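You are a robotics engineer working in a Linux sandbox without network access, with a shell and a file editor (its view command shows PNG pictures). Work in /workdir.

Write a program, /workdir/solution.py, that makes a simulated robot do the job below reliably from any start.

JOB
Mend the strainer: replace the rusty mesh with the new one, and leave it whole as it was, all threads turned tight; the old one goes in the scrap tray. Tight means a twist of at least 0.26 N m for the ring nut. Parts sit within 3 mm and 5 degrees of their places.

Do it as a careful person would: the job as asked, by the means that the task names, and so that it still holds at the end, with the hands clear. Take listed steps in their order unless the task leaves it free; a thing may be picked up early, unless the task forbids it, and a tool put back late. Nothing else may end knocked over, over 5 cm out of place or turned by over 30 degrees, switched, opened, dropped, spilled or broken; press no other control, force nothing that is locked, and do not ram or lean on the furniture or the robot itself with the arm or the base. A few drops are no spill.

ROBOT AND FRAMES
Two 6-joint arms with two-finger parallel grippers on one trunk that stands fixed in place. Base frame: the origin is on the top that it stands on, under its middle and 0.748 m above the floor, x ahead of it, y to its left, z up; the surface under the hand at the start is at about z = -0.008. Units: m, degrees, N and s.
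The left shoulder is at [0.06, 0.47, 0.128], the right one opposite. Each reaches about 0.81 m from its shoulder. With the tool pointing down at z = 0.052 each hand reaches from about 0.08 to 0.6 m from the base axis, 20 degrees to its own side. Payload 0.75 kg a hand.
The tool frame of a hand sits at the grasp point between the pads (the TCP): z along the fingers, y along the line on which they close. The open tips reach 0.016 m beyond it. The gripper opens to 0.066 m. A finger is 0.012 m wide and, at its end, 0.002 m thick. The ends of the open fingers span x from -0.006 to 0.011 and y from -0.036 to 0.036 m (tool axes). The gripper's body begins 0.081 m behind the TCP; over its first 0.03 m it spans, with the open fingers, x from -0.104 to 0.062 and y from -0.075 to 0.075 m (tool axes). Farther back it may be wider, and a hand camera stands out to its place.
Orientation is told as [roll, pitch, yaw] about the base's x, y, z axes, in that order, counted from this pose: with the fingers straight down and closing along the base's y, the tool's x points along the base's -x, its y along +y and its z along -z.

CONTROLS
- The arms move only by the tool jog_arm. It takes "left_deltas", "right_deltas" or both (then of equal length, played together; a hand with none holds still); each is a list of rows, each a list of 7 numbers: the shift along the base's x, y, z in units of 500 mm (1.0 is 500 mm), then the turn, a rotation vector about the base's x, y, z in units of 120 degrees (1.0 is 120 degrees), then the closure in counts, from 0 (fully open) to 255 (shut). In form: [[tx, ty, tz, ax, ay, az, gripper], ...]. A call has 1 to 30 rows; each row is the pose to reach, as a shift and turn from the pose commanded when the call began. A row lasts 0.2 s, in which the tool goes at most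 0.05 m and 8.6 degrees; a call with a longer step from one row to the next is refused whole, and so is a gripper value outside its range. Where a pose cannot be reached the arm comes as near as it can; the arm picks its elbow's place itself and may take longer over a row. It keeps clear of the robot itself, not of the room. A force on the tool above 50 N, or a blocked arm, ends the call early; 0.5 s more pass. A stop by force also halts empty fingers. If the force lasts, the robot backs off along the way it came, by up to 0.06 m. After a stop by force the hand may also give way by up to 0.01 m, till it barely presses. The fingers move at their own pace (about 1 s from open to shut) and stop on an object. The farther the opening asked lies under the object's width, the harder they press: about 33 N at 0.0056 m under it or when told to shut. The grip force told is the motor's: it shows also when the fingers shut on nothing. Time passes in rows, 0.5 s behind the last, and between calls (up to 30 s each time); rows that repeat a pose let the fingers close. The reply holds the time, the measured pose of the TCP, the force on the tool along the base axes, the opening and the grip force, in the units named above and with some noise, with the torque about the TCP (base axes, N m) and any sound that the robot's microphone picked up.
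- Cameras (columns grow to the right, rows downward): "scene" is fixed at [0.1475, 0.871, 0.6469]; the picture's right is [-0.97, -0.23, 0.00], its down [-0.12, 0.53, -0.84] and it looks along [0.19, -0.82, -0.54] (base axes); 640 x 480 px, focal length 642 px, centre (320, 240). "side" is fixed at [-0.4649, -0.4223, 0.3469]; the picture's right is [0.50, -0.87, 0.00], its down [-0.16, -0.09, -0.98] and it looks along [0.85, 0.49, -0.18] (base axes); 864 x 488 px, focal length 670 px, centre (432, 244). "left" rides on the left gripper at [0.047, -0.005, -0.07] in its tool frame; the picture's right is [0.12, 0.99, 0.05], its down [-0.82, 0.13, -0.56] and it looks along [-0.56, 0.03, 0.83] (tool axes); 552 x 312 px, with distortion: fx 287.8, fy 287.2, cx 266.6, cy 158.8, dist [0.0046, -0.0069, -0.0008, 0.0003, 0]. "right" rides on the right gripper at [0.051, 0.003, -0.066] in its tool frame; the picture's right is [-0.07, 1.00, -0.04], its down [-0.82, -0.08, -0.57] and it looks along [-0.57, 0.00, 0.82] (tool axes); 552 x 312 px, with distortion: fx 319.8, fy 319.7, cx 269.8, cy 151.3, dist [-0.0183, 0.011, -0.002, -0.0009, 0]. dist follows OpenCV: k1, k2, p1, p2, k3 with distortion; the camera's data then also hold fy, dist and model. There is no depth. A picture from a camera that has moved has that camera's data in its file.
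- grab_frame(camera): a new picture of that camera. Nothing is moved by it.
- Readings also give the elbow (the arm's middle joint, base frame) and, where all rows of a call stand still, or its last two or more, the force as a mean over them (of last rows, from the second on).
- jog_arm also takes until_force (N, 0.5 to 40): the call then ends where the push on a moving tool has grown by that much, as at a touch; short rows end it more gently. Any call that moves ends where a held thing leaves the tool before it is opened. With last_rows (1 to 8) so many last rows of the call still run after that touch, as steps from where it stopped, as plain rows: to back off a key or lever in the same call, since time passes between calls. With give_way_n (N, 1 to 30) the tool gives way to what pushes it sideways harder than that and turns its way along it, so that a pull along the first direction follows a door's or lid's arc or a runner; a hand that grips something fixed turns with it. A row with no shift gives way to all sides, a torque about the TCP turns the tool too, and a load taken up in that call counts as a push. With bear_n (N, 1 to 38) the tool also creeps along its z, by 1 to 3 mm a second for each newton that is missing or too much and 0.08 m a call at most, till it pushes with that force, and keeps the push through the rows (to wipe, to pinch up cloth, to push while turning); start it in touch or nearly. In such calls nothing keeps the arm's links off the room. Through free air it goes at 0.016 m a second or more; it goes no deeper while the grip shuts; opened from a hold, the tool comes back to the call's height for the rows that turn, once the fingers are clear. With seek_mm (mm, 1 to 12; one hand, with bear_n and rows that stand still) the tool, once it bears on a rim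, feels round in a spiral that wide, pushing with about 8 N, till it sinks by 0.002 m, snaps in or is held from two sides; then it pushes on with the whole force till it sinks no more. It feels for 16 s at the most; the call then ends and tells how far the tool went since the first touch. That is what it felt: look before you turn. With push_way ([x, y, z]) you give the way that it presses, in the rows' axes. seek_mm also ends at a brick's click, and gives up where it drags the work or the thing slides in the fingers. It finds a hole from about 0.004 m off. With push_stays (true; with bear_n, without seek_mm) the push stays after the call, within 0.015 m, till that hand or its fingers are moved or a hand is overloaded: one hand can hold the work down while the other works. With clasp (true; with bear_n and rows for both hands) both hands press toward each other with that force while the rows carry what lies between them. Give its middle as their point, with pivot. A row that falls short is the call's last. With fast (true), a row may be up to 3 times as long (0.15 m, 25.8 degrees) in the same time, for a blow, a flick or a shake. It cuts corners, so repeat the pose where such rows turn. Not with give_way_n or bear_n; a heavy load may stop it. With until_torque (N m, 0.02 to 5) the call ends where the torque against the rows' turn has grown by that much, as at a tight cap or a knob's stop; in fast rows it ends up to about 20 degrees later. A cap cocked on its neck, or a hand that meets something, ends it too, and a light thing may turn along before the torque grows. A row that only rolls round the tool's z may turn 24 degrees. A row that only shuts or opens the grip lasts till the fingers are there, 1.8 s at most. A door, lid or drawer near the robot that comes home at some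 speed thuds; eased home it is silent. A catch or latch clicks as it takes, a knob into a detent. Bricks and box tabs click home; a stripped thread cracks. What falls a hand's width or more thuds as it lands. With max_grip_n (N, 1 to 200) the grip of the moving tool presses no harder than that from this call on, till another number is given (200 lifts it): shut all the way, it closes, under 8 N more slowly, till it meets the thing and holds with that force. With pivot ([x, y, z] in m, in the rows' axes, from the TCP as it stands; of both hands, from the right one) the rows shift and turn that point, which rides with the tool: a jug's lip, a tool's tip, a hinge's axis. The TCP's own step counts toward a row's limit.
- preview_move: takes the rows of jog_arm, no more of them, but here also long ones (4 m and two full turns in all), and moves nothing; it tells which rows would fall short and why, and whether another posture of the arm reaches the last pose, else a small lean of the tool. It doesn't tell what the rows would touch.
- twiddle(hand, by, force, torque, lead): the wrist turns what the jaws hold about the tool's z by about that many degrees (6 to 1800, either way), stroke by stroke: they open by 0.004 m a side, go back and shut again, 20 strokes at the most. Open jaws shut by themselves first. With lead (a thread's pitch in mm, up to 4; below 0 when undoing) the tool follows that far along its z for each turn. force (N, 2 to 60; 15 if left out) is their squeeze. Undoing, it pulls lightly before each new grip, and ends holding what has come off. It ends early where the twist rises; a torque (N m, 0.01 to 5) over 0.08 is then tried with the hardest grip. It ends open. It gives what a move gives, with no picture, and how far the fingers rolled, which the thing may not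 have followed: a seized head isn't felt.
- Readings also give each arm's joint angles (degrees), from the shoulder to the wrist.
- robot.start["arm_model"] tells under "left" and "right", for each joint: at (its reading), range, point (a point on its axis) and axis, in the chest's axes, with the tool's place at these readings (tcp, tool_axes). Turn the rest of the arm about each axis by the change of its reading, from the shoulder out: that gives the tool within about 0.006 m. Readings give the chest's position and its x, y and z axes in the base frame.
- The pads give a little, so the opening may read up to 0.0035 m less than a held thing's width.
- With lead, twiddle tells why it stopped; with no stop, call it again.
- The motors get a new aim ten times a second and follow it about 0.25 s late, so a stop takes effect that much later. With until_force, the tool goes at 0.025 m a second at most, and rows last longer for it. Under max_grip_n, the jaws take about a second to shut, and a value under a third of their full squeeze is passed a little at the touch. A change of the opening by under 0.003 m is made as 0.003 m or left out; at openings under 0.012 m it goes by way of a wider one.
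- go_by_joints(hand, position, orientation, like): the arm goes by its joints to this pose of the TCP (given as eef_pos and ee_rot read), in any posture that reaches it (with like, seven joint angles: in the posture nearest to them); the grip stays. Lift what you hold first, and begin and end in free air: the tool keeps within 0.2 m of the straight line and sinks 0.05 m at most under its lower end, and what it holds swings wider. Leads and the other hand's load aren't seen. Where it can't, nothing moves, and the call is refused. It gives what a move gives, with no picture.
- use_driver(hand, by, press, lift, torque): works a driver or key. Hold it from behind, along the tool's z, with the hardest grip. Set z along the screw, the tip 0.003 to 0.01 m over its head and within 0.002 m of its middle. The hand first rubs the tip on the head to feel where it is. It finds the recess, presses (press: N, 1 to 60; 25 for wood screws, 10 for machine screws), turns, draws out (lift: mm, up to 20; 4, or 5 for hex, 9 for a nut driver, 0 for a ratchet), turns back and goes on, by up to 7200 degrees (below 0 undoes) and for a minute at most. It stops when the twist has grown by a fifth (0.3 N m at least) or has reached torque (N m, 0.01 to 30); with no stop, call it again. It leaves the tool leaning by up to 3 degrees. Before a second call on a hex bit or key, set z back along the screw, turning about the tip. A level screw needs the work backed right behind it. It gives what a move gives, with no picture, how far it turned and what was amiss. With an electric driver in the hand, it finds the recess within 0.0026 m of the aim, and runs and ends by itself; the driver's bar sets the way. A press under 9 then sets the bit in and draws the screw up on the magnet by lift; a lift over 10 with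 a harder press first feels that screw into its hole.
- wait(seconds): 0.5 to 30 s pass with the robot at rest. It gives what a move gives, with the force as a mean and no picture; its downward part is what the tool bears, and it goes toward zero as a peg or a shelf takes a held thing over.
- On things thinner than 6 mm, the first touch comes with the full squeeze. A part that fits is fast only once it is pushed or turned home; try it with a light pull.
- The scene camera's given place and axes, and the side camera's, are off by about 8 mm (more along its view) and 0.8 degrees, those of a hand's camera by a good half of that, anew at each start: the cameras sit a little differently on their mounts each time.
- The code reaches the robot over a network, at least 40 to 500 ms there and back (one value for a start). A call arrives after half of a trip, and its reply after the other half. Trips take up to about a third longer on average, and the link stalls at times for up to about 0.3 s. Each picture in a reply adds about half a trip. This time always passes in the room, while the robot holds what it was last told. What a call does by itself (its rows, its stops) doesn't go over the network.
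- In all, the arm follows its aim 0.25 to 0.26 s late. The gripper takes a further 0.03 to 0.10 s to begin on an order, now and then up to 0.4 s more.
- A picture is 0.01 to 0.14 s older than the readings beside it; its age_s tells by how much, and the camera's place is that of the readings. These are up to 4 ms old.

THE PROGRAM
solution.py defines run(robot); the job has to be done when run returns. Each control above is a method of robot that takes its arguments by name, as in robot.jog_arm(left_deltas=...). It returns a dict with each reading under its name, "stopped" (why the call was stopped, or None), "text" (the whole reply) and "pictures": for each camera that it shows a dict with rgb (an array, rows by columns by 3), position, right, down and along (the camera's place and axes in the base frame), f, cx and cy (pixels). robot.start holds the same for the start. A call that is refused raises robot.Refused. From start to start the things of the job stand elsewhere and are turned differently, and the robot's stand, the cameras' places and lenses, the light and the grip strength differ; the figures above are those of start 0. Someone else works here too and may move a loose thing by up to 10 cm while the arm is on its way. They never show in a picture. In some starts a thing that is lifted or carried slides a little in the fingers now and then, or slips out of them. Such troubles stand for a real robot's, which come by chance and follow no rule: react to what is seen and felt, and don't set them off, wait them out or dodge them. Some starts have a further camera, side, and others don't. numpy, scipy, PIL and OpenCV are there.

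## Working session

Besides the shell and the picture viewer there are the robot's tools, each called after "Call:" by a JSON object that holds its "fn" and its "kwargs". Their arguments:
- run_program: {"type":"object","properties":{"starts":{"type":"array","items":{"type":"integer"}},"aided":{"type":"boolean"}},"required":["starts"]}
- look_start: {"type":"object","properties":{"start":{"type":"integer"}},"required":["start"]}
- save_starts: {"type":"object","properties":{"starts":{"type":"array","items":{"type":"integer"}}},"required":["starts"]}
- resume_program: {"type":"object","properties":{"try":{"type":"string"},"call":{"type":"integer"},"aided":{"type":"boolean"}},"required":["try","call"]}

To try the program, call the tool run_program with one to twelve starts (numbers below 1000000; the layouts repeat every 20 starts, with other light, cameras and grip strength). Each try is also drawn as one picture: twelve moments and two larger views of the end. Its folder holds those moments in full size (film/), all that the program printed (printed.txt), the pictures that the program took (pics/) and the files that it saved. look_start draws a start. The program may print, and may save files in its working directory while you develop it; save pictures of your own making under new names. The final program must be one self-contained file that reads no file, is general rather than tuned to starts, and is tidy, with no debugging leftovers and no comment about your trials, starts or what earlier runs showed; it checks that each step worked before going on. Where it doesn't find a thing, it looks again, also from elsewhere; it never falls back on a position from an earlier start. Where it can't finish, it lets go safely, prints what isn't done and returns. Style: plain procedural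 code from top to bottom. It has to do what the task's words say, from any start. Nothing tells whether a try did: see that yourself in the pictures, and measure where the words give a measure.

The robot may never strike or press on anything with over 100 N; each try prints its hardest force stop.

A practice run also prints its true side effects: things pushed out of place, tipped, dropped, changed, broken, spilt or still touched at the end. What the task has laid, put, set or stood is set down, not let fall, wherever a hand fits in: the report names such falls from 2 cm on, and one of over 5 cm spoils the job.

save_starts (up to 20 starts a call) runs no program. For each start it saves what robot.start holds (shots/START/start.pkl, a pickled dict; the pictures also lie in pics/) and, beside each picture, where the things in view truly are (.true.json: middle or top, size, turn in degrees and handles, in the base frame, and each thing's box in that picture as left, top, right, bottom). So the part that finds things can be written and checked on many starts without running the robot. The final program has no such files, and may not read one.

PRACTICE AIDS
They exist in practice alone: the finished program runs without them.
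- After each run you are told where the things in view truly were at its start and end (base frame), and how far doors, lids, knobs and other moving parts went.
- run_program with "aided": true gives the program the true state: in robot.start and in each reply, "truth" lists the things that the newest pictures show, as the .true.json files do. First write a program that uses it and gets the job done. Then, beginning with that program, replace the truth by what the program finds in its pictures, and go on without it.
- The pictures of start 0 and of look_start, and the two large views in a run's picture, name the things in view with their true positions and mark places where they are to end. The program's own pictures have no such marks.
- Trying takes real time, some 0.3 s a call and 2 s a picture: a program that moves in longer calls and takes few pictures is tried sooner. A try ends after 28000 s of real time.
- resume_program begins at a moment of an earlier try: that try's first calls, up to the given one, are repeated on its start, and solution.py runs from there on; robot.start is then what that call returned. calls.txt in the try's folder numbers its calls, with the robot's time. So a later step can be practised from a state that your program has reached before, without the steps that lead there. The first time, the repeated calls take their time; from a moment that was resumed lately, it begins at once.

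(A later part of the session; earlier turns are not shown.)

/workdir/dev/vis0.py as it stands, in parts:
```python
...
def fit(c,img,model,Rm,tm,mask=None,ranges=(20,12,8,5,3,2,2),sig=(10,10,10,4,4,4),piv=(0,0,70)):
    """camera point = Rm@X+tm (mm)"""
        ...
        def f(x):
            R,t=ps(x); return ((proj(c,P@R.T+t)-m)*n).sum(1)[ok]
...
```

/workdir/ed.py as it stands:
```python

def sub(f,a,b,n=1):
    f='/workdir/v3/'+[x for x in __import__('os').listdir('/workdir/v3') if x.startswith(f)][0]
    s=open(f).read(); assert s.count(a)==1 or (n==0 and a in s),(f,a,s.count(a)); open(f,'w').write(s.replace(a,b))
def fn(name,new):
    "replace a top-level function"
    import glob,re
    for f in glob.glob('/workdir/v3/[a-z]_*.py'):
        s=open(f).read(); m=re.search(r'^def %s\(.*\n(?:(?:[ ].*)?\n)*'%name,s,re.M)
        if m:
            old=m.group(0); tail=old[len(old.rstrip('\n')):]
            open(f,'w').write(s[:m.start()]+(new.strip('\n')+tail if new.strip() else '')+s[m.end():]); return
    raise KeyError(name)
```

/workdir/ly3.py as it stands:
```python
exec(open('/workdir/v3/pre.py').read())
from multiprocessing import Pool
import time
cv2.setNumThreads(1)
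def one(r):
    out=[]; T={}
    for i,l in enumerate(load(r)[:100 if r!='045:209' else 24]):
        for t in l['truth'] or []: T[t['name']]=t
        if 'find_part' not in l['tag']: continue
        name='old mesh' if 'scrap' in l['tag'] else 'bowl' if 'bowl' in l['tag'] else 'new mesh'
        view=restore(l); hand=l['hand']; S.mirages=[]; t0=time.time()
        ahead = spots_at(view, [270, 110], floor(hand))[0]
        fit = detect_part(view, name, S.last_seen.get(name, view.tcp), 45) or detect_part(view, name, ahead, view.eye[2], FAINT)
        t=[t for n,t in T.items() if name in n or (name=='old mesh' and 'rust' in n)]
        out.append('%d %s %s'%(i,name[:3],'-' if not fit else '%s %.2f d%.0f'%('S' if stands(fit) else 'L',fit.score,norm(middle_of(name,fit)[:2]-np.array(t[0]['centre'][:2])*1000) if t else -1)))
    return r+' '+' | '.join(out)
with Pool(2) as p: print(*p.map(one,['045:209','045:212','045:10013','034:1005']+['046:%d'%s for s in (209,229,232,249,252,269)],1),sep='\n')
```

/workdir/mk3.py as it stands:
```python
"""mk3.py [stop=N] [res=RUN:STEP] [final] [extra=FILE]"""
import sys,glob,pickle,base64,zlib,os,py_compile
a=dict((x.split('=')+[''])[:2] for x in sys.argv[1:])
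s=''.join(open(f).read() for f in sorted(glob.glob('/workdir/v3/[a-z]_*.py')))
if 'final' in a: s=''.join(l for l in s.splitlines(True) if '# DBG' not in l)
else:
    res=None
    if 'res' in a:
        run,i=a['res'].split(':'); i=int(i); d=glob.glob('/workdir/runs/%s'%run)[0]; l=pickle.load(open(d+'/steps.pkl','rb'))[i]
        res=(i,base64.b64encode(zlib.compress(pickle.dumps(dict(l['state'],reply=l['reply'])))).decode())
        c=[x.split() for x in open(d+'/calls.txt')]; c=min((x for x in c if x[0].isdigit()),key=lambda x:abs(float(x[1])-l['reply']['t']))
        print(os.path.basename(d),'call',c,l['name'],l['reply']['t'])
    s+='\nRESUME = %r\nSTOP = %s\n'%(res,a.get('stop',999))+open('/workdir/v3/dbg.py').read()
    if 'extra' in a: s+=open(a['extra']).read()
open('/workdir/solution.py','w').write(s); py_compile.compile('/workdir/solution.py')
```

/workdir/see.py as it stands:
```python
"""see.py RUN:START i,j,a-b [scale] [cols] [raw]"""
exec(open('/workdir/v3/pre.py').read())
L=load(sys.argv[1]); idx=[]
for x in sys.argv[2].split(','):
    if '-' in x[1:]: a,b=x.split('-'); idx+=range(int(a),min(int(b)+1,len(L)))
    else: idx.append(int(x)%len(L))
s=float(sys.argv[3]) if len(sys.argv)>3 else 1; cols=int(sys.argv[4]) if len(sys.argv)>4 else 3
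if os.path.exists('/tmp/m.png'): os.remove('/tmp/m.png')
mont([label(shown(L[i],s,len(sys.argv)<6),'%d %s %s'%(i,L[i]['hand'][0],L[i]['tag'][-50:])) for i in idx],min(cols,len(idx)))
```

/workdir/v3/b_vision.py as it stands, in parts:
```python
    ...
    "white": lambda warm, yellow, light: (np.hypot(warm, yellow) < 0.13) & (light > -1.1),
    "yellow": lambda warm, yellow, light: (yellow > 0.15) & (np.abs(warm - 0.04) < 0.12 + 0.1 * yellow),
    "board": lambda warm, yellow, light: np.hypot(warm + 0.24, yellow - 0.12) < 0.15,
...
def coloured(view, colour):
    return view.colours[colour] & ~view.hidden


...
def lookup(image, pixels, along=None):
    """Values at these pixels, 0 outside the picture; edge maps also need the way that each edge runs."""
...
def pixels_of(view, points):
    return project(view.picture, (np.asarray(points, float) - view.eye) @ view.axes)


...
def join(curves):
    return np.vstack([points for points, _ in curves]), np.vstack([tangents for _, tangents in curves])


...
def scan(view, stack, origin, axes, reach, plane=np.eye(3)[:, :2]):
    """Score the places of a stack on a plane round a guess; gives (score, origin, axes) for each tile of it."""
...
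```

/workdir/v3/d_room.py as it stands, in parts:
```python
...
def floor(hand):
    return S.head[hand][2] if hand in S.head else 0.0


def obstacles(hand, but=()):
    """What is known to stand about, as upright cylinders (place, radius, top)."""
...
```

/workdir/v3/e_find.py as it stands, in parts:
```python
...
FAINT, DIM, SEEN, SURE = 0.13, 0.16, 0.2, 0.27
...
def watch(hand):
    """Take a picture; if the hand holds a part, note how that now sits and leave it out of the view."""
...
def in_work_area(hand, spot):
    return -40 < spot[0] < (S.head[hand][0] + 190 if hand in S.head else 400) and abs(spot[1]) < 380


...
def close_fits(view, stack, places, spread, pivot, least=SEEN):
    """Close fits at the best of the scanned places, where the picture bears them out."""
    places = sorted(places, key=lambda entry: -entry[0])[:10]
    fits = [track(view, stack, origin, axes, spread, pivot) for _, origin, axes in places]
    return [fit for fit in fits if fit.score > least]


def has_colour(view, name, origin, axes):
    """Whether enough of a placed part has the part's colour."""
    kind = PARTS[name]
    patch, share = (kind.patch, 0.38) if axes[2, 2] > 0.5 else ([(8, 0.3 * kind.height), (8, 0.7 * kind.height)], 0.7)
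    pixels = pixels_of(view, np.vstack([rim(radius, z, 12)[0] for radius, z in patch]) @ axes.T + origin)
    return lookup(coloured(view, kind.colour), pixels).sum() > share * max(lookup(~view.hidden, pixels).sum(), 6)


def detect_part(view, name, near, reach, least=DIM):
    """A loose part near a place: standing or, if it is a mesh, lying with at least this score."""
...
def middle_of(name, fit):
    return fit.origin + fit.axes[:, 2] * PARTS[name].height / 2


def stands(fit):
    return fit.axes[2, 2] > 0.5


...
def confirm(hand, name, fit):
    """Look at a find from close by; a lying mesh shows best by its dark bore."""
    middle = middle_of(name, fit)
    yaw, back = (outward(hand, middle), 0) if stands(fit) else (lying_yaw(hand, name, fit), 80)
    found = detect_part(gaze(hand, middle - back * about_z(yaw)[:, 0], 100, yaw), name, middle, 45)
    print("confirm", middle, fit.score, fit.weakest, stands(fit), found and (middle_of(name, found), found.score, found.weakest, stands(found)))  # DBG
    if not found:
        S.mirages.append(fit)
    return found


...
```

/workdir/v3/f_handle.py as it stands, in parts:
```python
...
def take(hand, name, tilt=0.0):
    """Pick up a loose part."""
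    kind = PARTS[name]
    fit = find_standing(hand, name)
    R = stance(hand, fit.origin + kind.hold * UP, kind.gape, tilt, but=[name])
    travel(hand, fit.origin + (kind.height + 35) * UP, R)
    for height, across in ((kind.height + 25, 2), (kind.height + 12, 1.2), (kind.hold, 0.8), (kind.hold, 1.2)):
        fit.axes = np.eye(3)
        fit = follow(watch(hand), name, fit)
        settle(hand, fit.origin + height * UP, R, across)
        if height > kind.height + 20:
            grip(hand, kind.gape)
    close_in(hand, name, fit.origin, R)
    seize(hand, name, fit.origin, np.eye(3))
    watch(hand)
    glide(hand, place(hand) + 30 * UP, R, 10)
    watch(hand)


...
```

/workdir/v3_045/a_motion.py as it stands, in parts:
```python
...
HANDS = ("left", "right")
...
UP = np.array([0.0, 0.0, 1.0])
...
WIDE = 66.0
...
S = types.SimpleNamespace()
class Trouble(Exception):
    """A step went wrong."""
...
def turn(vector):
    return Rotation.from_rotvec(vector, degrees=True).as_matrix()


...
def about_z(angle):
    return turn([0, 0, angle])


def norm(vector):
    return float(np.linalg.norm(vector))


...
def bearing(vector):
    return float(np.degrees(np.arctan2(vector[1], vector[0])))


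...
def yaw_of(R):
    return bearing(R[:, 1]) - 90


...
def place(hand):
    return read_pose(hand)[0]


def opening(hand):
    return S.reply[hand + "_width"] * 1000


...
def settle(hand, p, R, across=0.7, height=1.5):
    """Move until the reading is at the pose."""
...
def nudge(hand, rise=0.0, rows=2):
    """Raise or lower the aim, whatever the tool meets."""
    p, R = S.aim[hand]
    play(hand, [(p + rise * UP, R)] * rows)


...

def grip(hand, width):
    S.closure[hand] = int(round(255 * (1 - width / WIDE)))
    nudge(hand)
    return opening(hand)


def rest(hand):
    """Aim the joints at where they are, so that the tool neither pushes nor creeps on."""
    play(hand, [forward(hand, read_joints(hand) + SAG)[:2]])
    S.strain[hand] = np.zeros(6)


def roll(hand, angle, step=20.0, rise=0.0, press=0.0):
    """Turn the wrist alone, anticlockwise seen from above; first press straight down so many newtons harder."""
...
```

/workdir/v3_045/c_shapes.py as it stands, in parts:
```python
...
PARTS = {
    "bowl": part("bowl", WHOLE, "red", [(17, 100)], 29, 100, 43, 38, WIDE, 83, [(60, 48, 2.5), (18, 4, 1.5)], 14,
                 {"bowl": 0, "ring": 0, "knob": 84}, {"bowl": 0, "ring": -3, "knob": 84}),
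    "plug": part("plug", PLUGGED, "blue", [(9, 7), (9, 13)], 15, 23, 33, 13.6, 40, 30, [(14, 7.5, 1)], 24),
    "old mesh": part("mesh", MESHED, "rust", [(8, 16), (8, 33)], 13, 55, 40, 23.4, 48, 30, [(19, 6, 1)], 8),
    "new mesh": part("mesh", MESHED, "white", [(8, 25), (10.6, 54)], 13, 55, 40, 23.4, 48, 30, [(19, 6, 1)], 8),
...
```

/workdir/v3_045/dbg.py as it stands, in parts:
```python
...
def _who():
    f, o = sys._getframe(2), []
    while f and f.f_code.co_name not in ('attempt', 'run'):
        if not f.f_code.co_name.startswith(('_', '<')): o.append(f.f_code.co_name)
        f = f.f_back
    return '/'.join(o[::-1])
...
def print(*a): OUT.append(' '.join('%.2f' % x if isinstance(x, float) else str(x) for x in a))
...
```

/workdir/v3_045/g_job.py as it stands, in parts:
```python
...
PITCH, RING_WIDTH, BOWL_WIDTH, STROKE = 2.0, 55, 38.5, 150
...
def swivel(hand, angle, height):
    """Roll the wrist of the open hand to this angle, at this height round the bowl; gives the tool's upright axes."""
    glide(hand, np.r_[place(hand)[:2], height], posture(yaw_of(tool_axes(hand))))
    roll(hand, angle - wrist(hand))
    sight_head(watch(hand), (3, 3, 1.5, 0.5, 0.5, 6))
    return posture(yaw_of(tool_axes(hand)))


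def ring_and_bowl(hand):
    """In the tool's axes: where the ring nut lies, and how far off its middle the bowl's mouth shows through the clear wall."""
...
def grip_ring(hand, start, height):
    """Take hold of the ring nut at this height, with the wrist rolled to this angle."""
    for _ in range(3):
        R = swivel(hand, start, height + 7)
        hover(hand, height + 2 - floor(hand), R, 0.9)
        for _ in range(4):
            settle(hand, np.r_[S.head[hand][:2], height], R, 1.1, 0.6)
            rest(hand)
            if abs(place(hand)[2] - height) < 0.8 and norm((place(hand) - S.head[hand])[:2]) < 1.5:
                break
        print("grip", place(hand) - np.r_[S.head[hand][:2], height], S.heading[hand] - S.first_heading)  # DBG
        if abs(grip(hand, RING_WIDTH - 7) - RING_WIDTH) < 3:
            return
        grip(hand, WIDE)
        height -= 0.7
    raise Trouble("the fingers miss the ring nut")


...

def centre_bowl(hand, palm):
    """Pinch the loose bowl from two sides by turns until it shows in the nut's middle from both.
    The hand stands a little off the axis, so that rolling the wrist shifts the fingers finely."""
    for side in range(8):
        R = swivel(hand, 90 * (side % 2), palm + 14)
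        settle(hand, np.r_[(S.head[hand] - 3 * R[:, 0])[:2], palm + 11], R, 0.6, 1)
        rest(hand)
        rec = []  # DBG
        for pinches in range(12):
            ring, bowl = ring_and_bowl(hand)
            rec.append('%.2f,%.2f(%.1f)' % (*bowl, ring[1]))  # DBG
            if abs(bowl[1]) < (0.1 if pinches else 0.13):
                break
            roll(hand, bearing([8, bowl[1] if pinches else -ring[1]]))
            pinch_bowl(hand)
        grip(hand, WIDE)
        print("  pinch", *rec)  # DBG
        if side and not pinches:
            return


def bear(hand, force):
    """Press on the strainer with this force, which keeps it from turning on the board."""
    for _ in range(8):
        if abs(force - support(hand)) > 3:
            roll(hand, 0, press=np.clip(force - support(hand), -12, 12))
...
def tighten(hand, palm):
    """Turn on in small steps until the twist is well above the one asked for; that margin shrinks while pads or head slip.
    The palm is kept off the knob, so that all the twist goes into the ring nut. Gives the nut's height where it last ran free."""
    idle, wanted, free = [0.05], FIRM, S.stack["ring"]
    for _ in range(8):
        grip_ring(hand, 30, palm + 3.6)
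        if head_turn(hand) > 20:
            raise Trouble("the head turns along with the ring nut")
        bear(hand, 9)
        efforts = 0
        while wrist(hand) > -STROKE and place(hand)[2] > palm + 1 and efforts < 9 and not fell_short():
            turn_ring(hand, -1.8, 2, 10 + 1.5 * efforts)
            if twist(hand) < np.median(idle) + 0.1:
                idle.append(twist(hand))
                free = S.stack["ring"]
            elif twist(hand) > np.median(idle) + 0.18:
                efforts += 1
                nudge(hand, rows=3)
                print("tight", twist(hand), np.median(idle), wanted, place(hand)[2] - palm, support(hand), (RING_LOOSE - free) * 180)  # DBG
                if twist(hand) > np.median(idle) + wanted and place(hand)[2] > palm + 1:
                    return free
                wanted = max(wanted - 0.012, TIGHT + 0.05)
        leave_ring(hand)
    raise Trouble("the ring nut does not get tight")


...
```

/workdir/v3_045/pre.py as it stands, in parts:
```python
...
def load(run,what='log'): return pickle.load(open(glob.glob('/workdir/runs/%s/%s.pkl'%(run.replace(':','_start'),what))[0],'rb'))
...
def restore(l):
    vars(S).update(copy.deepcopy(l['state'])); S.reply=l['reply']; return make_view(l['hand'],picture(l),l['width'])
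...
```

```bash
cd /workdir && grep -n '^#[89]' runs/047_start214/out.txt; python3 - <<'E'
exec(open('/workdir/v3/pre.py').read())
M=load('047:214','moves'); L=load('047:214')
for i,m in enumerate(M):
    if 'seize' in m['by'] or m['stopped']: print(i,m['by'],round(M[i-1]['w'],1),round(m['w'],1),m['F'],m['p']-m['head'],round(yaw_of(m['R'])),[j for j,l in enumerate(L) if l['move']<=i][-1])
import re
for d in sorted(glob.glob('/workdir/runs/04[57]_*')):
    M=pickle.load(open(d+'/moves.pkl','rb'))
    print(d[-5:],[round(m['w'],1) for m in M if 'seize' in m['by']],[round(m['w']) for m in M if 'grip_ring/grip' in m['by']])
E
sed -n '/^#9/,$p' runs/047_start214/out.txt | grep pinch; sed -n '/^#9/,$p' runs/047_start217/out.txt | grep 'pinch\|palm'
```

```text
36:#8 fit_bowl t 669.90 L 82 M 345
45:#9 screw t 870.90 L 111 M 448
134 open_up/lift_off/seize/grip/nudge 66.0 38.0 [0.0, -0.3, 2.6] [ 0.2 -0.1 90.1] -7 31
172 draw_plug/lift_off/seize/grip/nudge 20.3 13.5 [1.1, -4.4, 4.7] [  0.5  -0.3 122.3] -66 39
187 free_old_mesh/hand_over/seize/grip/nudge 66.0 23.4 [-0.5, -2.8, 0.0] [-90.5  63.  258.4] -5 49
217 fit_part/take/seize/grip/nudge 48.1 23.9 [-1.8, -2.4, -0.8] [-94.2 -74.1  43.8] -20 60
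356 fit_bowl/fit_part/take/seize/grip/nudge 65.8 33.8 [1.5, 2.0, 0.1] [ -48.5 -169.5   39.5] 40 86
368 fit_bowl/fit_part/take/seize/grip/nudge 65.8 32.5 [2.2, 1.6, 0.6] [ -52.8 -170.3   39.8] 39 91
380 fit_bowl/fit_part/take/seize/grip/nudge 65.5 33.8 [1.6, 4.1, -0.3] [ -49.2 -169.9   39.7] 40 96
396 fit_bowl/fit_part/take/seize/grip/nudge 65.8 36.9 [-0.3, -0.1, 0.1] [ -29.4 -147.8   41.5] 40 101
558 screw/centre_bowl/pinch_bowl/grip/nudge 46.8 38.0 [-0.2, -0.8, -0.9] [-3.7  0.8 87. ] -199 129
789 screw/tighten/grip_ring/grip/nudge 66.0 48.1 [-0.6, -0.1, -0.1] [ 1.1  0.4 83. ] -267 171
10013 [37.8, 13.5, 23.8, 23.8, 37.8] [56, 56, 56, 56, 56, 56, 56, 56, 56, 56, 56, 56, 56]
rt200 [38.1, 13.3, 23.7, 23.7, 38.1] [56, 56, 56, 56, 56, 54, 54, 54, 54, 54]
rt209 [] []
rt212 [23.8, 24.2, 37.9, 13.4, 23.7, 23.2, 37.8] [55, 56, 56, 56, 56, 56, 56, 56, 56, 55]
rt216 [38.0, 13.5, 23.9, 23.4, 38.0] [55, 54, 54, 54, 54, 54, 54, 54, 54, 55]
rt218 [36.9, 13.5, 23.8, 23.6, 37.1] [55, 54, 54, 54, 54, 54, 54, 54, 54, 54]
rt219 [38.0] [56, 55, 54, 54, 54]
t5010 [37.8, 13.5, 23.7, 23.7, 37.8] [55, 55, 56, 56, 56, 56, 55, 54, 54, 54]
rt201 [37.8, 13.6, 23.9, 23.9, 37.8] [56, 56, 56, 56, 56, 56, 56, 56, 55, 55]
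rt203 [37.8, 13.7, 23.8, 23.8, 37.8] [56, 56, 56, 56, 56, 56, 55, 55, 54, 55, 55]
rt204 [38.0, 13.5, 23.8, 23.8, 38.0] [55, 54, 54, 55, 55, 55, 55, 54, 54, 54]
rt205 [37.7, 13.3, 23.7, 23.3, 36.6] [56, 56, 56, 56, 56, 55, 54, 54, 54, 54]
rt207 [38.0, 13.6, 24.0, 24.0, 38.0] [55, 54, 54, 54, 54, 54, 54, 54, 54, 55]
rt208 [37.8, 13.6, 23.8, 23.1, 36.7] [55, 55, 55, 55, 54, 55, 55, 54, 54, 55]
rt211 [37.7, 13.5, 23.9, 23.7, 37.7] [54, 54, 54, 54, 54, 54, 54, 54, 54, 55]
rt213 [37.7, 13.5, 23.9, 23.9, 37.7] [56, 56, 56, 56, 56, 55, 55, 54, 54, 54]
rt214 [38.0, 13.5, 23.4, 23.9, 33.8, 32.5, 33.8, 36.9] [54, 54, 54, 54, 54, 56, 56, 56, 56, 55, 48, 54]
rt215 [37.8, 13.4, 23.8, 23.5, 37.8] [55, 55, 55, 56, 56, 55, 54, 54, 54, 54]
rt217 [37.7, 13.3, 23.7, 23.3, 37.7] [54, 54, 54, 54, 55, 54, 54, 54, 54, 54, 55]
rt219 [38.0, 13.7, 23.6, 23.2, 38.0] [56, 55, 55, 55, 55, 54, 55, 54, 55, 55]
  pinch -0.54,-0.03(1.0)
   !! 1068.50 right screw/centre_bowl/pinch_bowl/grip/nudge stopped in row 2 (right hand): the held thing left the tool; the commanded pose is now the measured one None
  pinch 0.14,-0.51(-0.9) 0.43,0.35(-0.4) 0.31,0.69(-0.8) 0.36,-0.36(0.4) 0.33,-0.51(0.5) 0.25,-0.30(0.2) 0.27,-0.47(0.4) 0.15,-0.32(0.1) -0.05,-0.13(-0.2) -0.00,-0.16(-0.2) -0.03,-0.17(-0.3) 0.17,-0.34(-0.1)
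  pinch -0.23,-0.05(1.4)
  pinch -0.07,0.09(-0.1)
  pinch 0.03,-0.22(0.2) -0.02,-0.34(0.5) -0.09,-0.35(0.2) -0.05,-0.34(0.3) -0.09,-0.33(0.0) -0.08,-0.33(0.1) -0.13,-0.21(-0.1) -0.22,-0.19(-0.1) -0.35,0.06(-0.5)
  pinch -0.01,0.38(0.5) 0.15,-0.11(-0.1) -0.09,0.40(-0.3) 0.00,0.48(0.2) -0.08,-0.29(0.2) -0.05,-0.13(-0.1) -0.08,0.47(0.1) -0.17,-0.02(0.7)
  pinch 0.11,-0.30(0.2) 0.07,-0.06(0.7)
  pinch -0.04,0.04(0.1)
  pinch 0.01,0.15(-0.1) 0.10,0.38(0.1) 0.35,-0.29(0.0) 0.32,0.04(-0.4)
  pinch 0.15,0.16(-0.0) 0.10,0.14(-0.2) 0.01,-0.52(0.6) -0.02,-0.45(0.3) -0.06,-0.46(0.4) -0.01,-0.44(0.1) -0.19,-0.13(-0.1) -0.34,0.10(-0.3)
  pinch 0.02,0.27(0.3) 0.13,0.22(-0.3) 0.21,0.02(-0.3)
  pinch 0.15,0.01(1.5)
palm [ 0.8  0.4 76.6]
  pinch -0.15,0.62(-0.4) -0.20,0.62(0.3) -0.24,-0.15(0.6) -0.18,0.24(0.1) -0.21,0.11(0.2) -0.22,-0.28(-0.1) -0.25,-0.32(0.6) -0.19,-0.02(0.3)
  pinch 0.01,-0.18(-0.8) 0.03,0.70(-1.4) -0.05,1.06(-1.1) -0.03,0.76(-0.7) 0.34,0.51(-0.1) 0.32,-0.40(0.5) 0.42,0.41(-0.3) 0.44,0.29(0.2) 0.46,0.13(-0.0) 0.40,0.12(-0.1) 0.44,-0.79(1.2) 0.36,-0.11(-0.1)
  pinch -1.14,0.09(-0.4)
  pinch -0.77,0.04(-0.5)
  pinch -0.16,-0.76(-0.6) -0.09,0.13(-0.7) -0.16,0.20(-0.1) -0.11,0.16(-0.1) -0.17,0.15(-0.0) -0.16,0.20(0.1) -0.17,0.18(0.2) -0.23,-0.03(0.3)
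  pinch -0.13,0.19(-0.0) -0.13,0.19(-0.5) -0.09,0.21(0.2) -0.10,0.25(0.1) -0.14,0.16(0.2) -0.11,0.16(0.3) -0.17,-0.00(-0.1)
  pinch -0.03,-0.11(0.3)
```

```bash
cd /workdir && python3 tr.py 047:214 345 370 bowl | cut -c1-200;  python3 tr.py 047:214 385 398 bowl | cut -c1-200; python3 tr.py 047:214 776 791 bowl | cut -c1-200; grep palm runs/047_start214/out.txt; python3 see.py 047:214 82-87,100,101 0.8 4
```

```text
  L81 head 0.36 d0.1,-0.7,0.5 a0.2,-0.2; plug 0.33 d0.3,-0.3,-0.4 a-1.3,0.6; T:bowl 253,-193 z1 y25 t0
345 l withdraw/travel/glide -77.8,376.6,247.3 y-43 F 2,-2,1 w40.6   
346 r find_standing/grip/nudge -74.7,-289.0,242.7 y43 F 2,2,1 w65.8   
347 r gaze/travel/glide -57.0,-186.3,168.0 y55 F -1,-2,-0 w65.8   
  L82 bowl 0.36 d2.4,0.9,-3.2 a-1.0,-0.0; T:bowl 253,-193 z1 y25 t0
348 r take/travel/glide -24.8,-148.8,132.0 y40 F -1,-2,0 w65.8   
  L83 bowl 0.43 d0.7,0.8,-0.1 a-0.3,-0.2; T:bowl 253,-193 z1 y25 t0
349 r take/settle/glide -27.4,-147.4,122.6 y40 F 1,-1,1 w65.8   
350 r take/grip/nudge -27.4,-147.4,122.6 y40 F 1,-0,2 w65.8   
  L84 bowl 0.40 d0.6,0.4,-0.3 a-0.3,-0.2; T:bowl 253,-193 z1 y25 t0
351 r take/settle/glide -28.8,-146.7,109.2 y40 F -0,-0,2 w65.8   
  L85 bowl 0.38 d1.0,-0.2,0.1 a-0.4,0.1; T:bowl 253,-193 z1 y25 t0
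352 r take/settle/glide -28.3,-146.7,39.1 y40 F 0,0,2 w65.8   
353 r take/settle/creep -28.3,-147.4,39.1 y40 F -2,-2,-0 w65.8   
  L86 bowl 0.35 d-0.1,-0.4,1.6 a0.1,0.3; T:bowl 253,-193 z1 y25 t0
354 r take/settle/glide -46.3,-167.6,42.7 y40 F 2,3,-0 w65.8   
355 r take/settle/creep -48.1,-170.0,39.6 y40 F 2,3,-0 w65.8   
356 r seize/grip/nudge -48.5,-169.5,39.5 y40 F 2,2,0 w33.8   
357 r recover/grip/nudge -48.5,-169.6,39.5 y40 F 2,2,-1 w65.8   
358 r recover/glide -48.9,-169.9,134.4 y40 F 1,-0,-2 w65.8   
359 r find_standing/grip/nudge -48.9,-169.8,134.4 y40 F -0,-0,-3 w65.8   
360 r gaze/travel/glide -54.2,-187.9,172.8 y55 F 0,-0,-2 w65.8   
  L87 bowl 0.36 d1.4,0.5,-2.8 a-0.9,0.4; T:bowl 253,-193 z1 y25 t0
361 r take/travel/glide -25.2,-149.7,131.0 y40 F -2,-3,-1 w65.8   
  L88 bowl 0.42 d0.6,0.7,-0.3 a-0.2,-0.3; T:bowl 253,-193 z1 y25 t0
362 r take/settle/glide -27.4,-148.2,121.1 y40 F 0,0,1 w65.8   
363 r take/grip/nudge -27.4,-148.3,121.1 y40 F 0,0,2 w65.8   
  L89 bowl 0.39 d0.2,0.5,-0.4 a-0.3,-0.3; T:bowl 253,-193 z1 y25 t0
364 r take/settle/glide -27.9,-147.7,108.1 y40 F 0,-1,1 w65.8   
  L90 bowl 0.37 d1.2,-0.4,0.1 a-0.5,0.3; T:bowl 253,-193 z1 y25 t0
365 r take/settle/glide -28.2,-148.1,38.9 y40 F -0,0,0 w65.8   
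  L91 bowl 0.35 d-0.6,-1.4,1.5 a-0.3,0.3; T:bowl 253,-193 z1 y25 t0
366 r take/settle/glide -50.9,-171.3,42.0 y40 F 2,3,-2 w65.8   
367 r take/settle/creep -51.8,-170.8,39.7 y40 F 2,3,0 w65.8   
368 r seize/grip/nudge -52.8,-170.3,39.8 y39 F 2,2,1 w32.5   
369 r recover/grip/nudge -52.7,-170.3,39.8 y39 F 1,2,-1 w65.5   

  L97 bowl 0.36 d1.3,0.9,-2.9 a-0.8,0.3; T:bowl 253,-193 z1 y26 t0
385 r take/travel/glide -26.4,-149.9,130.3 y40 F -2,-2,-0 w65.8   
  L98 bowl 0.42 d1.2,1.0,-0.5 a-0.5,-0.3; T:bowl 253,-193 z1 y26 t0
386 r take/settle/glide -27.4,-148.4,120.4 y40 F 0,-0,2 w65.8   
387 r take/grip/nudge -27.5,-148.4,120.0 y40 F 1,-0,0 w65.8   
  L99 bowl 0.39 d0.7,0.8,-0.3 a-0.2,-0.4; T:bowl 253,-193 z1 y26 t0
388 r take/settle/glide -27.4,-147.1,107.3 y40 F 1,0,1 w65.8   
  L100 bowl 0.37 d0.9,-0.4,0.4 a-0.5,0.4; T:bowl 253,-193 z1 y26 t0
389 r take/settle/glide -28.3,-148.7,38.0 y40 F 0,0,2 w65.8   
390 r take/settle/creep -27.3,-148.5,42.1 y39 F 2,3,-1 w65.8    | -28.0,-150.1,37.9/2  | -27.5,-148.0,38.5/-0  | -27.4,-148.6,41.8/-1  | -27.8,-148.3,40.6/-1 
  L101 bowl 0.37 d0.1,-0.0,1.5 a-0.3,0.2; T:bowl 253,-193 z1 y26 t0
395 r take/settle/creep -28.7,-148.5,41.4 y40 F 1,0,-4 w65.8   
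396 r seize/grip/nudge -29.4,-147.8,41.5 y40 F -0,-0,0 w36.9   
  L102 bowl 0.39 d1.3,0.2,3.4 a-2.1,-1.0; T:bowl 253,-193 z1 y25 t0
397 r fit_part/take/glide -29.6,-147.7,71.6 y39 F -0,0,-4 w36.9 foot -28.8,-147.9,31.7  

  L167 ring 0.16 d0.0,-0.1,-0.1 a0.0,-0.0; T:bowl 279,-54 z51 y-21 t0
776 r centre_bowl/grip/nudge -3.0,1.9,89.0 y-208 F -0,0,-2 w66.0   
777 r centre_bowl/swivel/glide -2.1,2.8,92.7 y-208 F -1,-2,-1 w66.0   
778 r centre_bowl/swivel/roll -2.7,2.9,94.3 y65 F -1,-2,-1 w66.0   
  L168 head 0.33 d0.2,-0.2,0.1 a0.4,0.3; T:bowl 279,-54 z51 y-21 t0
779 r centre_bowl/settle/glide 1.3,3.8,89.5 y64 F -2,-4,-0 w66.0   
780 r centre_bowl/settle/creep 1.5,3.0,87.3 y65 F 0,1,2 w66.0   
781 r screw/centre_bowl/rest 1.6,3.0,88.4 y65 F -1,-3,-1 w66.0   
  L169 ring 0.18 d-0.0,-0.4,-0.2 a0.0,-0.0; T:bowl 279,-54 z51 y-21 t0
782 r centre_bowl/grip/nudge 1.6,3.1,88.6 y65 F -0,-2,-1 w66.0   
783 r grip_ring/swivel/glide 1.6,3.1,88.6 y65 F 1,2,0 w66.0   
784 r grip_ring/swivel/roll 1.7,3.9,88.6 y-266 F 2,2,-0 w66.0   
  L170 head 0.25 d-0.7,0.8,-0.3 a0.4,-0.6; T:bowl 279,-54 z51 y-21 t0
785 r hover/settle/creep 0.4,0.3,81.9 y-266 F 0,-0,1 w66.0   
  L171 head 0.31 d-0.1,0.1,-0.0 a-0.1,-0.2; T:bowl 279,-54 z51 y-21 t0
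786 r grip_ring/settle/creep 0.2,-0.1,80.9 y-267 F 1,0,2 w66.0    | 0.2,-0.5,79.8/2 
788 r tighten/grip_ring/rest 0.1,-1.2,80.6 y-267 F -1,-2,-1 w66.0   
789 r grip_ring/grip/nudge 1.1,0.4,83.0 y-267 F -1,-0,-0 w48.1   stopped in row 2 (right hand): the held thing left the tool; the commanded pose is now the measured one
790 r recover/grip/nudge 1.1,0.4,83.0 y-267 F -0,-2,0 w66.0   
palm [ 0.2  0.8 76.1]
palm [ 0.5  0.4 76.1]
palm [ 0.1 -0.1 76. ]
```

View /tmp/m.png

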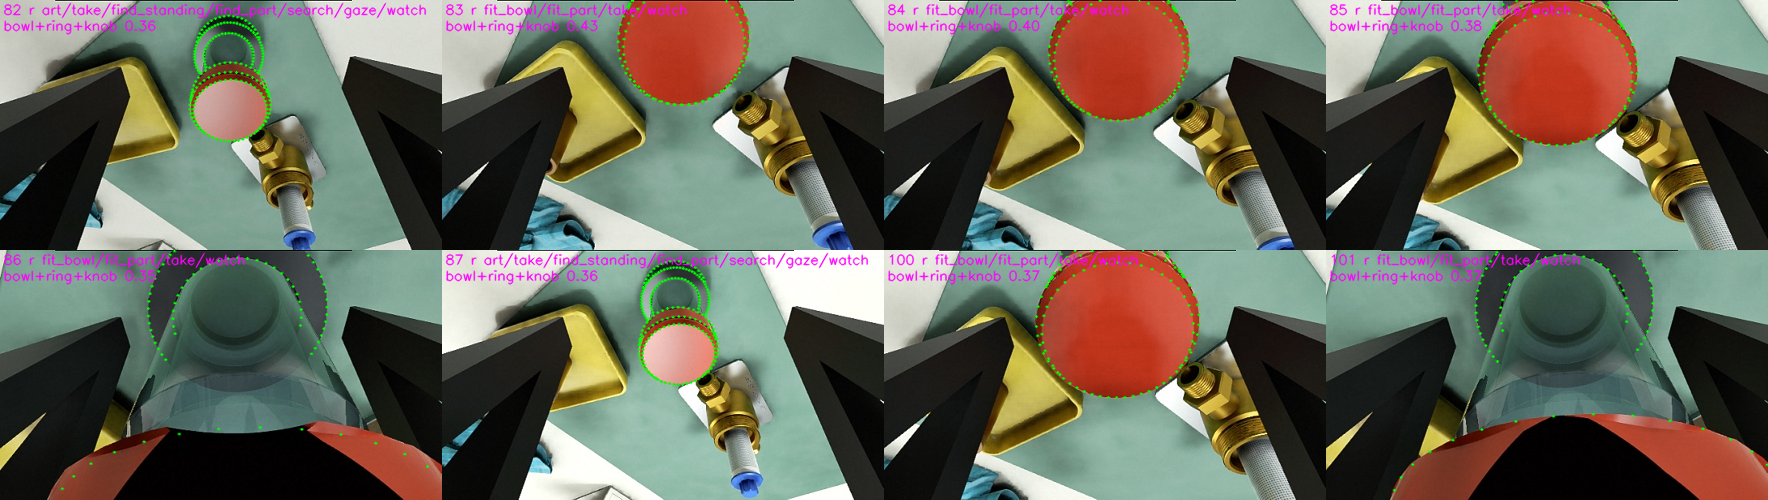

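```bash
cd /workdir && python3 - <<'E'
from ed import *
fn('follow','''
def follow(view, name, fit, reach):
    """Refresh the pose of a loose part, which has to be within this reach of where it was."""
    kind = PARTS[name]
    spread, least = ((2, 2, 0.5 if name == "plug" else 2.5, 0.5, 0.5, 0.01), SEEN) if stands(fit) else ((2.5, 2, 2, 3, 0.5, 0.01), DIM)
    places = scan(view, kind.stack, fit.origin, fit.axes, 20) + [(1, fit.origin, fit.axes)]
    fits = close_fits(view, kind.stack, places, spread, kind.height / 2, least)
    found = max(fits, key=lambda other: other.score - norm(other.origin - fit.origin) / 300, default=None)
    if not found or norm((found.origin - fit.origin)[:2]) > reach:
        raise Trouble("the %s is not where it was" % name)
    return found
''')
sub('f_','''        fit = follow(watch(hand), name, fit)
        settle(hand, fit.origin + height''','''        fit = follow(watch(hand), name, fit, 30 if height > kind.height + 10 else 7)
        settle(hand, fit.origin + height''')
sub('f_','''        fit = follow(watch(hand), name, fit)
        yaw +=''','''        fit = follow(watch(hand), name, fit, 8 + distance / 2)
        yaw +=''')
sub('f_','''    fit = follow(watch(hand), name, fit)
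    if not feel''','''    fit = follow(watch(hand), name, fit, 8)
    if not feel''')
fn('grip','''
def grip(hand, width):
    """Set the opening and read it; that reading, not a stop for a lost hold, tells what the fingers have met."""
    S.closure[hand] = int(round(255 * (1 - width / WIDE)))
    try:
        nudge(hand)
    except Trouble as trouble:
        if "left the tool" not in str(trouble):
            raise
        rest(hand)
    return opening(hand)
''')
fn('pinch_bowl','')
fn('centre_bowl','''
def centre_bowl(hand, palm):
    """Lightly pinch the loose bowl from two sides by turns until it shows in the nut's middle from both.
    The hand stands a little off the axis, so that rolling the wrist shifts the fingers finely."""
    centred = False
    for side in range(8):
        R = swivel(hand, 90 * (side % 2), palm + 14)
        settle(hand, np.r_[(S.head[hand] - 3 * R[:, 0])[:2], palm + 11], R, 0.6, 1)
        rest(hand)
        rec = []  # DBG
        for pinches in range(12):
            ring, bowl = ring_and_bowl(hand)
            rec.append('%.2f,%.2f(%.1f)' % (*bowl, ring[1]))  # DBG
            if centred and abs(bowl[1]) < 0.13:
                print("  pinch", *rec)  # DBG
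                return
            centred = abs(bowl[1]) < 0.11
            if centred:
                break
            roll(hand, bearing([8, bowl[1] if pinches else -ring[1]]))
            grip(hand, BOWL_WIDTH)
            grip(hand, BOWL_WIDTH + 8)
        grip(hand, WIDE)
        print("  pinch", *rec)  # DBG
''')
sub('g_','grip_ring(hand, 30, palm + 3.6)','grip_ring(hand, 30, palm + 3.4)')
sub('g_','if abs(place(hand)[2] - height) < 0.8 and','if -0.8 < place(hand)[2] - height < 0.6 and')
E
python3 mk3.py; cat > fo.py <<'E'
exec(open('/workdir/v3/pre.py').read())
from multiprocessing import Pool
cv2.setNumThreads(1)
def one(d):
    L=pickle.load(open(d+'/log.pkl','rb')); out=[]; fit=None
    for i,l in enumerate(L):
        t=l['tag']; name='old mesh' if 'scrap' in t else 'bowl' if 'bowl' in t else 'new mesh'
        if (t.endswith('take/watch') or t.endswith('take_lying/watch')) and not l['state']['held'][l['hand']]:
            if 'find_part' in L[i-1]['tag']:
                v=restore(l); near=S.loose[name]; v=restore(L[i-1]); S.mirages=[]; fit=detect_part(v,name,near,45); out.append('| '+name[:3])
            if fit is None: out.append('none'); continue
            v=restore(l)
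            if stands(fit): fit.axes=np.eye(3)
            try: f=follow(v,name,fit,30); out.append('%.1f/%.0f'%(norm((f.origin-fit.origin)[:2]),f.score*100)); fit=f
            except Trouble: out.append('LOST')
    return d[-4:]+' '+' '.join(out)
with Pool(2) as p: print(*p.map(one,sorted(glob.glob('/workdir/runs/04[67]_*')),1),sep='\n')
E
python3 fo.py
```

```text
t209 | new 2.4/28 1.3/29 0.1/30 0.0/31
t229 | new 18.3/16 5.1/20 1.9/18 0.3/19
t232 | new 10.2/32 2.5/33 1.0/36 0.2/35
t249 | new 3.7/28 0.4/29 1.3/28 0.2/26
t252 | new 7.7/25 2.6/28 1.2/26 0.6/26
t269 | new 1.0/25 2.1/25 0.3/24 0.7/29
t201 | new 3.5/46 0.9/41 1.0/40 1.1/35 | bow 0.8/34 0.2/34 0.1/33 0.7/33
t203 | new 1.8/35 0.2/37 0.3/36 0.5/36 | bow 1.4/38 0.4/36 0.2/36 1.2/35
t204 | new 1.0/42 0.8/43 0.2/40 0.2/39 | bow 2.0/36 0.3/35 0.1/36 2.0/33
t205 | new 1.0/37 0.3/40 0.1/39 0.8/39 | bow 1.1/36 0.6/34 0.4/35 0.8/32
t207 | new 1.1/34 0.3/35 0.5/32 0.4/37 | bow 2.5/37 0.3/38 0.4/38 1.8/33
t208 | new 0.7/34 0.3/34 0.1/36 0.5/36 | bow 1.0/37 0.3/37 0.1/36 0.7/36
t211 | new 0.4/38 0.2/38 0.5/35 0.9/36 | bow 1.0/36 0.1/35 0.3/35 0.8/33
t213 | new 1.4/41 0.1/40 0.4/42 0.6/45 | bow 2.0/39 0.4/38 0.3/37 0.4/33
t214 | new 1.8/41 0.2/39 0.4/39 0.1/38 | bow 2.0/43 0.8/39 0.6/37 1.7/35 | bow 2.4/41 0.4/39 0.7/37 1.7/36 | bow 2.5/42 0.5/37 0.9/37 1.3/33 | bow 2.0/42 0.6/39 1.3/37 1.8/37
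t215 | new 1.1/38 0.0/38 0.4/36 0.7/35 | bow 1.3/36 0.1/36 0.4/34 1.7/30
t217 | new 0.1/42 0.5/41 0.2/41 0.6/40 | bow 1.1/36 0.3/36 0.2/36 0.7/35
t219 | new 0.3/44 0.3/44 0.2/42 0.3/38 | bow 0.5/42 0.2/41 0.1/39 0.7/36
```

```bash
cd /workdir && cat > ly4.py <<'E'
exec(open('/workdir/v3/pre.py').read())
from multiprocessing import Pool
cv2.setNumThreads(1)
_cl=clearest
def one(s):
    global clearest
    L=load('046:%d'%s); i=[i for i,l in enumerate(L) if 'take_lying' in l['tag']][0]
    restore(L[i]); near=S.loose['new mesh']; v=restore(L[i-1]); S.mirages=[]; out=[]; rng=np.random.default_rng(1)
    for k in range(8):
        keep=[]
        def clearest(fs): keep.extend(fs); return _cl(keep)
        fit=detect_part(v,'new mesh',near+(rng.normal(size=3)*8 if k else 0),45)
        ok=lambda f:norm((middle_of('new mesh',f)-near)[:2])<12 and abs(f.axes[0,2])>0.9
        d=lambda f:'-' if f is None else '%.0f/%.0f y%.0f'%(f.score*100,f.weakest*100,bearing(f.axes[:,2]) if not stands(f) else -1)
        out.append('%s T %s F %s'%('' if fit and ok(fit) else 'BAD',d(_cl(f for f in keep if ok(f))),d(_cl(f for f in keep if not ok(f)))))
    return '%d '%s+' |'.join(out)
with Pool(2) as p: print(*p.map(one,(209,229,232,249,252,269),1),sep='\n')
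E
python3 ly4.py
```

```text
209  T 25/14 y169 F - | T 25/14 y169 F - | T 25/14 y169 F 17/12 y168 | T 25/14 y169 F 17/14 y168 | T 25/14 y169 F - | T 25/14 y169 F 17/12 y169 | T 25/14 y169 F - | T 25/14 y169 F 18/13 y168
229 BAD T - F 21/6 y73 | T 18/9 y168 F - |BAD T - F 21/5 y76 |BAD T 17/6 y-12 F 22/6 y74 |BAD T - F - | T 24/9 y166 F 21/6 y77 |BAD T 17/6 y-12 F 21/6 y73 | T 19/9 y168 F 21/6 y73
232  T 34/30 y171 F - | T 34/30 y171 F - | T 34/30 y171 F 18/15 y169 | T 34/30 y171 F 19/12 y169 | T 34/30 y171 F - | T 34/30 y171 F - | T 34/30 y171 F - | T 34/30 y171 F 19/15 y169
249  T 21/14 y169 F - |BAD T - F - | T 21/14 y169 F - | T 21/14 y169 F - | T 21/14 y169 F - | T 21/14 y169 F - | T 21/14 y169 F - | T 21/14 y169 F -
252  T 23/14 y170 F - | T 23/14 y170 F - | T 23/15 y170 F - | T 24/15 y170 F - | T 24/15 y170 F - | T 23/14 y170 F - | T 23/15 y170 F - | T 23/15 y170 F -
269  T 25/10 y169 F - | T 23/7 y169 F - | T 22/6 y172 F - | T 23/9 y171 F - | T 22/6 y-8 F - | T 22/6 y169 F - | T 23/6 y170 F - | T 23/9 y171 F -
```

```bash
cd /workdir && python3 - <<'E'
from ed import *
sub('b_','''    "yellow": lambda''','''    "dark": lambda warm, yellow, light: light < -0.55,
    "yellow": lambda''')
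fn('detect_part','''
def shows_bore(view, fit):
    """Whether a placed mesh is dark where the camera should see into it."""
    way = fit.axes[:, 2]
    ends = [end for end, out in ((fit.origin, -way), (fit.origin + PARTS["new mesh"].height * way, way))
            if (view.eye - end) @ out > 0.4 * norm(view.eye - end)]
    return all(lookup(coloured(view, "dark"), pixels_of(view, end)) for end in ends)


def detect_part(view, name, near, reach, least=DIM, yaws=range(0, 180, 10)):
    """A loose part near a place: standing or, if it is a mesh, lying at one of these yaws with at least this score."""
    kind, ground = PARTS[name], np.r_[near[:2], floor(view.hand)]

    def likely(origin, axes):
        middle = origin + axes[:, 2] * kind.height / 2
        mirage = any(norm(middle - middle_of(name, fit)) < 20 and abs(axes[:, 2] @ fit.axes[:, 2]) > 0.95 for fit in S.mirages)
        beside_head = norm((middle - S.head[view.hand])[:2]) > 53 and in_work_area(view.hand, middle)
        return beside_head and not mirage and has_colour(view, name, origin, axes)

    def fits_near(poses, spread, score):
        places = [entry for pose in poses for entry in scan(view, kind.stack, *pose, reach) if entry[0] > FAINT and likely(*entry[1:])]
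        return close_fits(view, kind.stack, places, spread, kind.height / 2, score)

    fits = fits_near([(ground, np.eye(3))], (2, 2, 3, 1, 1, 0.01), SEEN)
    if kind.shape == "mesh":
        poses = [(ground + about_z(yaw) @ [-27, 0, 8], about_z(yaw) @ turn([0, 90, 0])) for yaw in yaws]
        fits += [fit for fit in fits_near(poses, (4, 2, 2, 4, 1, 0.01), least) if fit.weakest > 0.04 and shows_bore(view, fit)]
    return clearest(fit for fit in fits if fit.seen > 0.7 and likely(fit.origin, fit.axes))
''')
sub('e_','100, yaw), name, middle, 45)','100, yaw), name, middle, 45, FAINT, yaw + np.arange(-20, 21, 4))')
E
sed -i "s/fit=detect_part(v,'new mesh',near+(rng.normal(size=3)\*8 if k else 0),45)/fit=detect_part(v,'new mesh',near+(rng.normal(size=3)*8 if k else 0),45,FAINT,yaw_of(v.tool)+np.arange(-20,21,4))/" ly4.py; python3 ly4.py; python3 ly3.py
```

```text
209  T 26/14 y169 F - | T 25/14 y169 F - | T 26/14 y169 F 17/13 y168 | T 26/14 y169 F 16/12 y168 | T 26/14 y169 F - | T 26/14 y169 F 17/13 y168 | T 26/14 y169 F - | T 26/14 y169 F 17/12 y169
229  T 23/8 y166 F - | T 24/8 y166 F - | T 18/9 y168 F - | T 24/8 y166 F - | T 24/8 y166 F - | T 23/9 y166 F - | T 19/9 y168 F - | T 24/8 y166 F -
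232  T 34/30 y171 F - | T 34/30 y171 F - | T 34/30 y171 F 18/10 y169 | T 34/30 y171 F 19/12 y169 | T 34/30 y171 F - | T 34/30 y171 F 18/15 y169 | T 34/30 y171 F - | T 34/30 y171 F 19/15 y169
249  T 21/14 y169 F - | T 21/14 y169 F - | T 21/14 y169 F - | T 21/14 y169 F - | T 20/14 y169 F - | T 21/14 y169 F - | T 21/14 y169 F - | T 21/14 y169 F -
252  T 24/15 y170 F - | T 24/14 y170 F - | T 24/15 y170 F - | T 24/15 y170 F - | T 24/15 y170 F - | T 24/15 y170 F - | T 24/15 y170 F - | T 24/15 y170 F -
269  T 24/7 y170 F - | T 24/9 y168 F - | T 25/8 y169 F - | T 24/9 y171 F - | T 23/6 y169 F - | T 25/10 y169 F - | T 23/8 y171 F - | T 22/7 y171 F -
045:209 7 new - | 8 new - | 9 new - | 10 new - | 11 new - | 12 new - | 13 new L 0.21 d2 | 14 new L 0.16 d0 | 15 new L 0.26 d4 | 16 new L 0.25 d4 | 17 new - | 18 new - | 19 new - | 20 new - | 21 new - | 22 new L 0.18 d3 | 23 new L 0.14 d3
045:212 7 new L 0.22 d7 | 8 new L 0.40 d6 | 29 new S 0.37 d3 | 76 old S 0.37 d3 | 77 new S 0.37 d3 | 99 bow S 0.38 d3
045:10013 7 new L 0.20 d29 | 8 new S 0.27 d8 | 53 old S 0.36 d8 | 54 new S 0.27 d6 | 75 bow S 0.38 d4
034:1005 7 new - | 8 new - | 9 new S 0.41 d8 | 10 new S 0.40 d7 | 56 old S 0.41 d5 | 57 new S 0.40 d6 | 78 bow S 0.36 d7
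046:209 7 new - | 8 new - | 9 new - | 10 new L 0.26 d2 | 30 new S 0.38 d2
046:229 7 new - | 8 new - | 9 new L 0.18 d2 | 10 new L 0.19 d2 | 31 new S 0.37 d1
046:232 7 new L 0.16 d11 | 8 new L 0.34 d5 | 28 new S 0.41 d4
046:249 7 new - | 8 new - | 9 new - | 10 new L 0.23 d2 | 11 new L 0.21 d3 | 31 new S 0.38 d2
046:252 7 new - | 8 new L 0.16 d20 | 9 new L 0.23 d1 | 30 new S 0.40 d4
046:269 7 new - | 8 new - | 9 new - | 10 new L 0.18 d1 | 11 new L 0.25 d4 | 33 new S 0.39 d1
```

```bash
cd /workdir && cat > xp/inject.py <<'E'

PLAN = {}
_begin2 = begin
def begin(robot):
    global RNG
    _begin2(robot)
    seed = int(abs(np.array(robot.start['left_joint angles'] + robot.start['right_joint angles']) @ np.arange(14) * 100)) % 100003
    RNG = np.random.default_rng(seed)
    PLAN.update(heads=set(RNG.choice(9, 3, replace=False).tolist()), n=0, take={'new mesh': RNG.random() < 0.6, 'bowl': RNG.random() < 0.6}, tray=RNG.random() < 0.4,
                drop={RNG.choice(['new mesh', 'new mesh', 'old mesh', 'none'])})
    print('Trouble plan', PLAN)
def _shift(p, hand, but):
    for _ in range(200):
        d = about_z(RNG.uniform(0, 360))[:, 0] * RNG.uniform(15, 100)
        if (p + d)[0] > 110 and (p + d)[0] < S.head[hand][0] + 110 and all(norm((p + d - q)[:2]) > r + 50 for q, r, _ in obstacles(hand, but)): return d
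    return np.zeros(3)
_come_over = come_over
def come_over(hand, height, R):
    if PLAN['n'] in PLAN['heads']:
        d = _shift(S.head[hand], hand, ['head']); print('Trouble INJ head', d, _who())
        for h in HANDS: S.head[h] = S.head[h] + d
    PLAN['n'] += 1
    _come_over(hand, height, R)
_find_standing = find_standing
def find_standing(hand, name):
    fit = _find_standing(hand, name)
    if 'survey' not in _who() and PLAN['take'].pop(name, False):
        d = _shift(fit.origin, hand, [name]); print('Trouble INJ', name, d)
        fit.origin = fit.origin + d; S.loose[name] = S.last_seen[name] = S.loose[name] + d
    return fit
_put_down = put_down
def put_down(hand, spot):
    if S.held[hand].name == 'old mesh' and PLAN.pop('tray', False):
        d = _shift(S.tray, hand, ['tray']); print('Trouble INJ tray', d)
        spot = S.tray = S.tray + d
    _put_down(hand, spot)
_travel = travel
def travel(hand, p, R):
    h = S.held[hand]
    if h and h.name in PLAN['drop'] and ('seat' in _who() or 'scrap/put_down' in _who()):
        PLAN['drop'].clear()
        if h.name == 'old mesh': _travel(hand, p + _shift(S.tray, hand, ['tray']) + 30 * UP, R)
        print('Trouble INJ drop', h.name, place(hand)); grip(hand, 40); grip(hand, 0)
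        raise Trouble('injected loss')
    _travel(hand, p, R)
E
python3 mk3.py stop=9 extra=xp/inject.py
```

```text
(no output)
```

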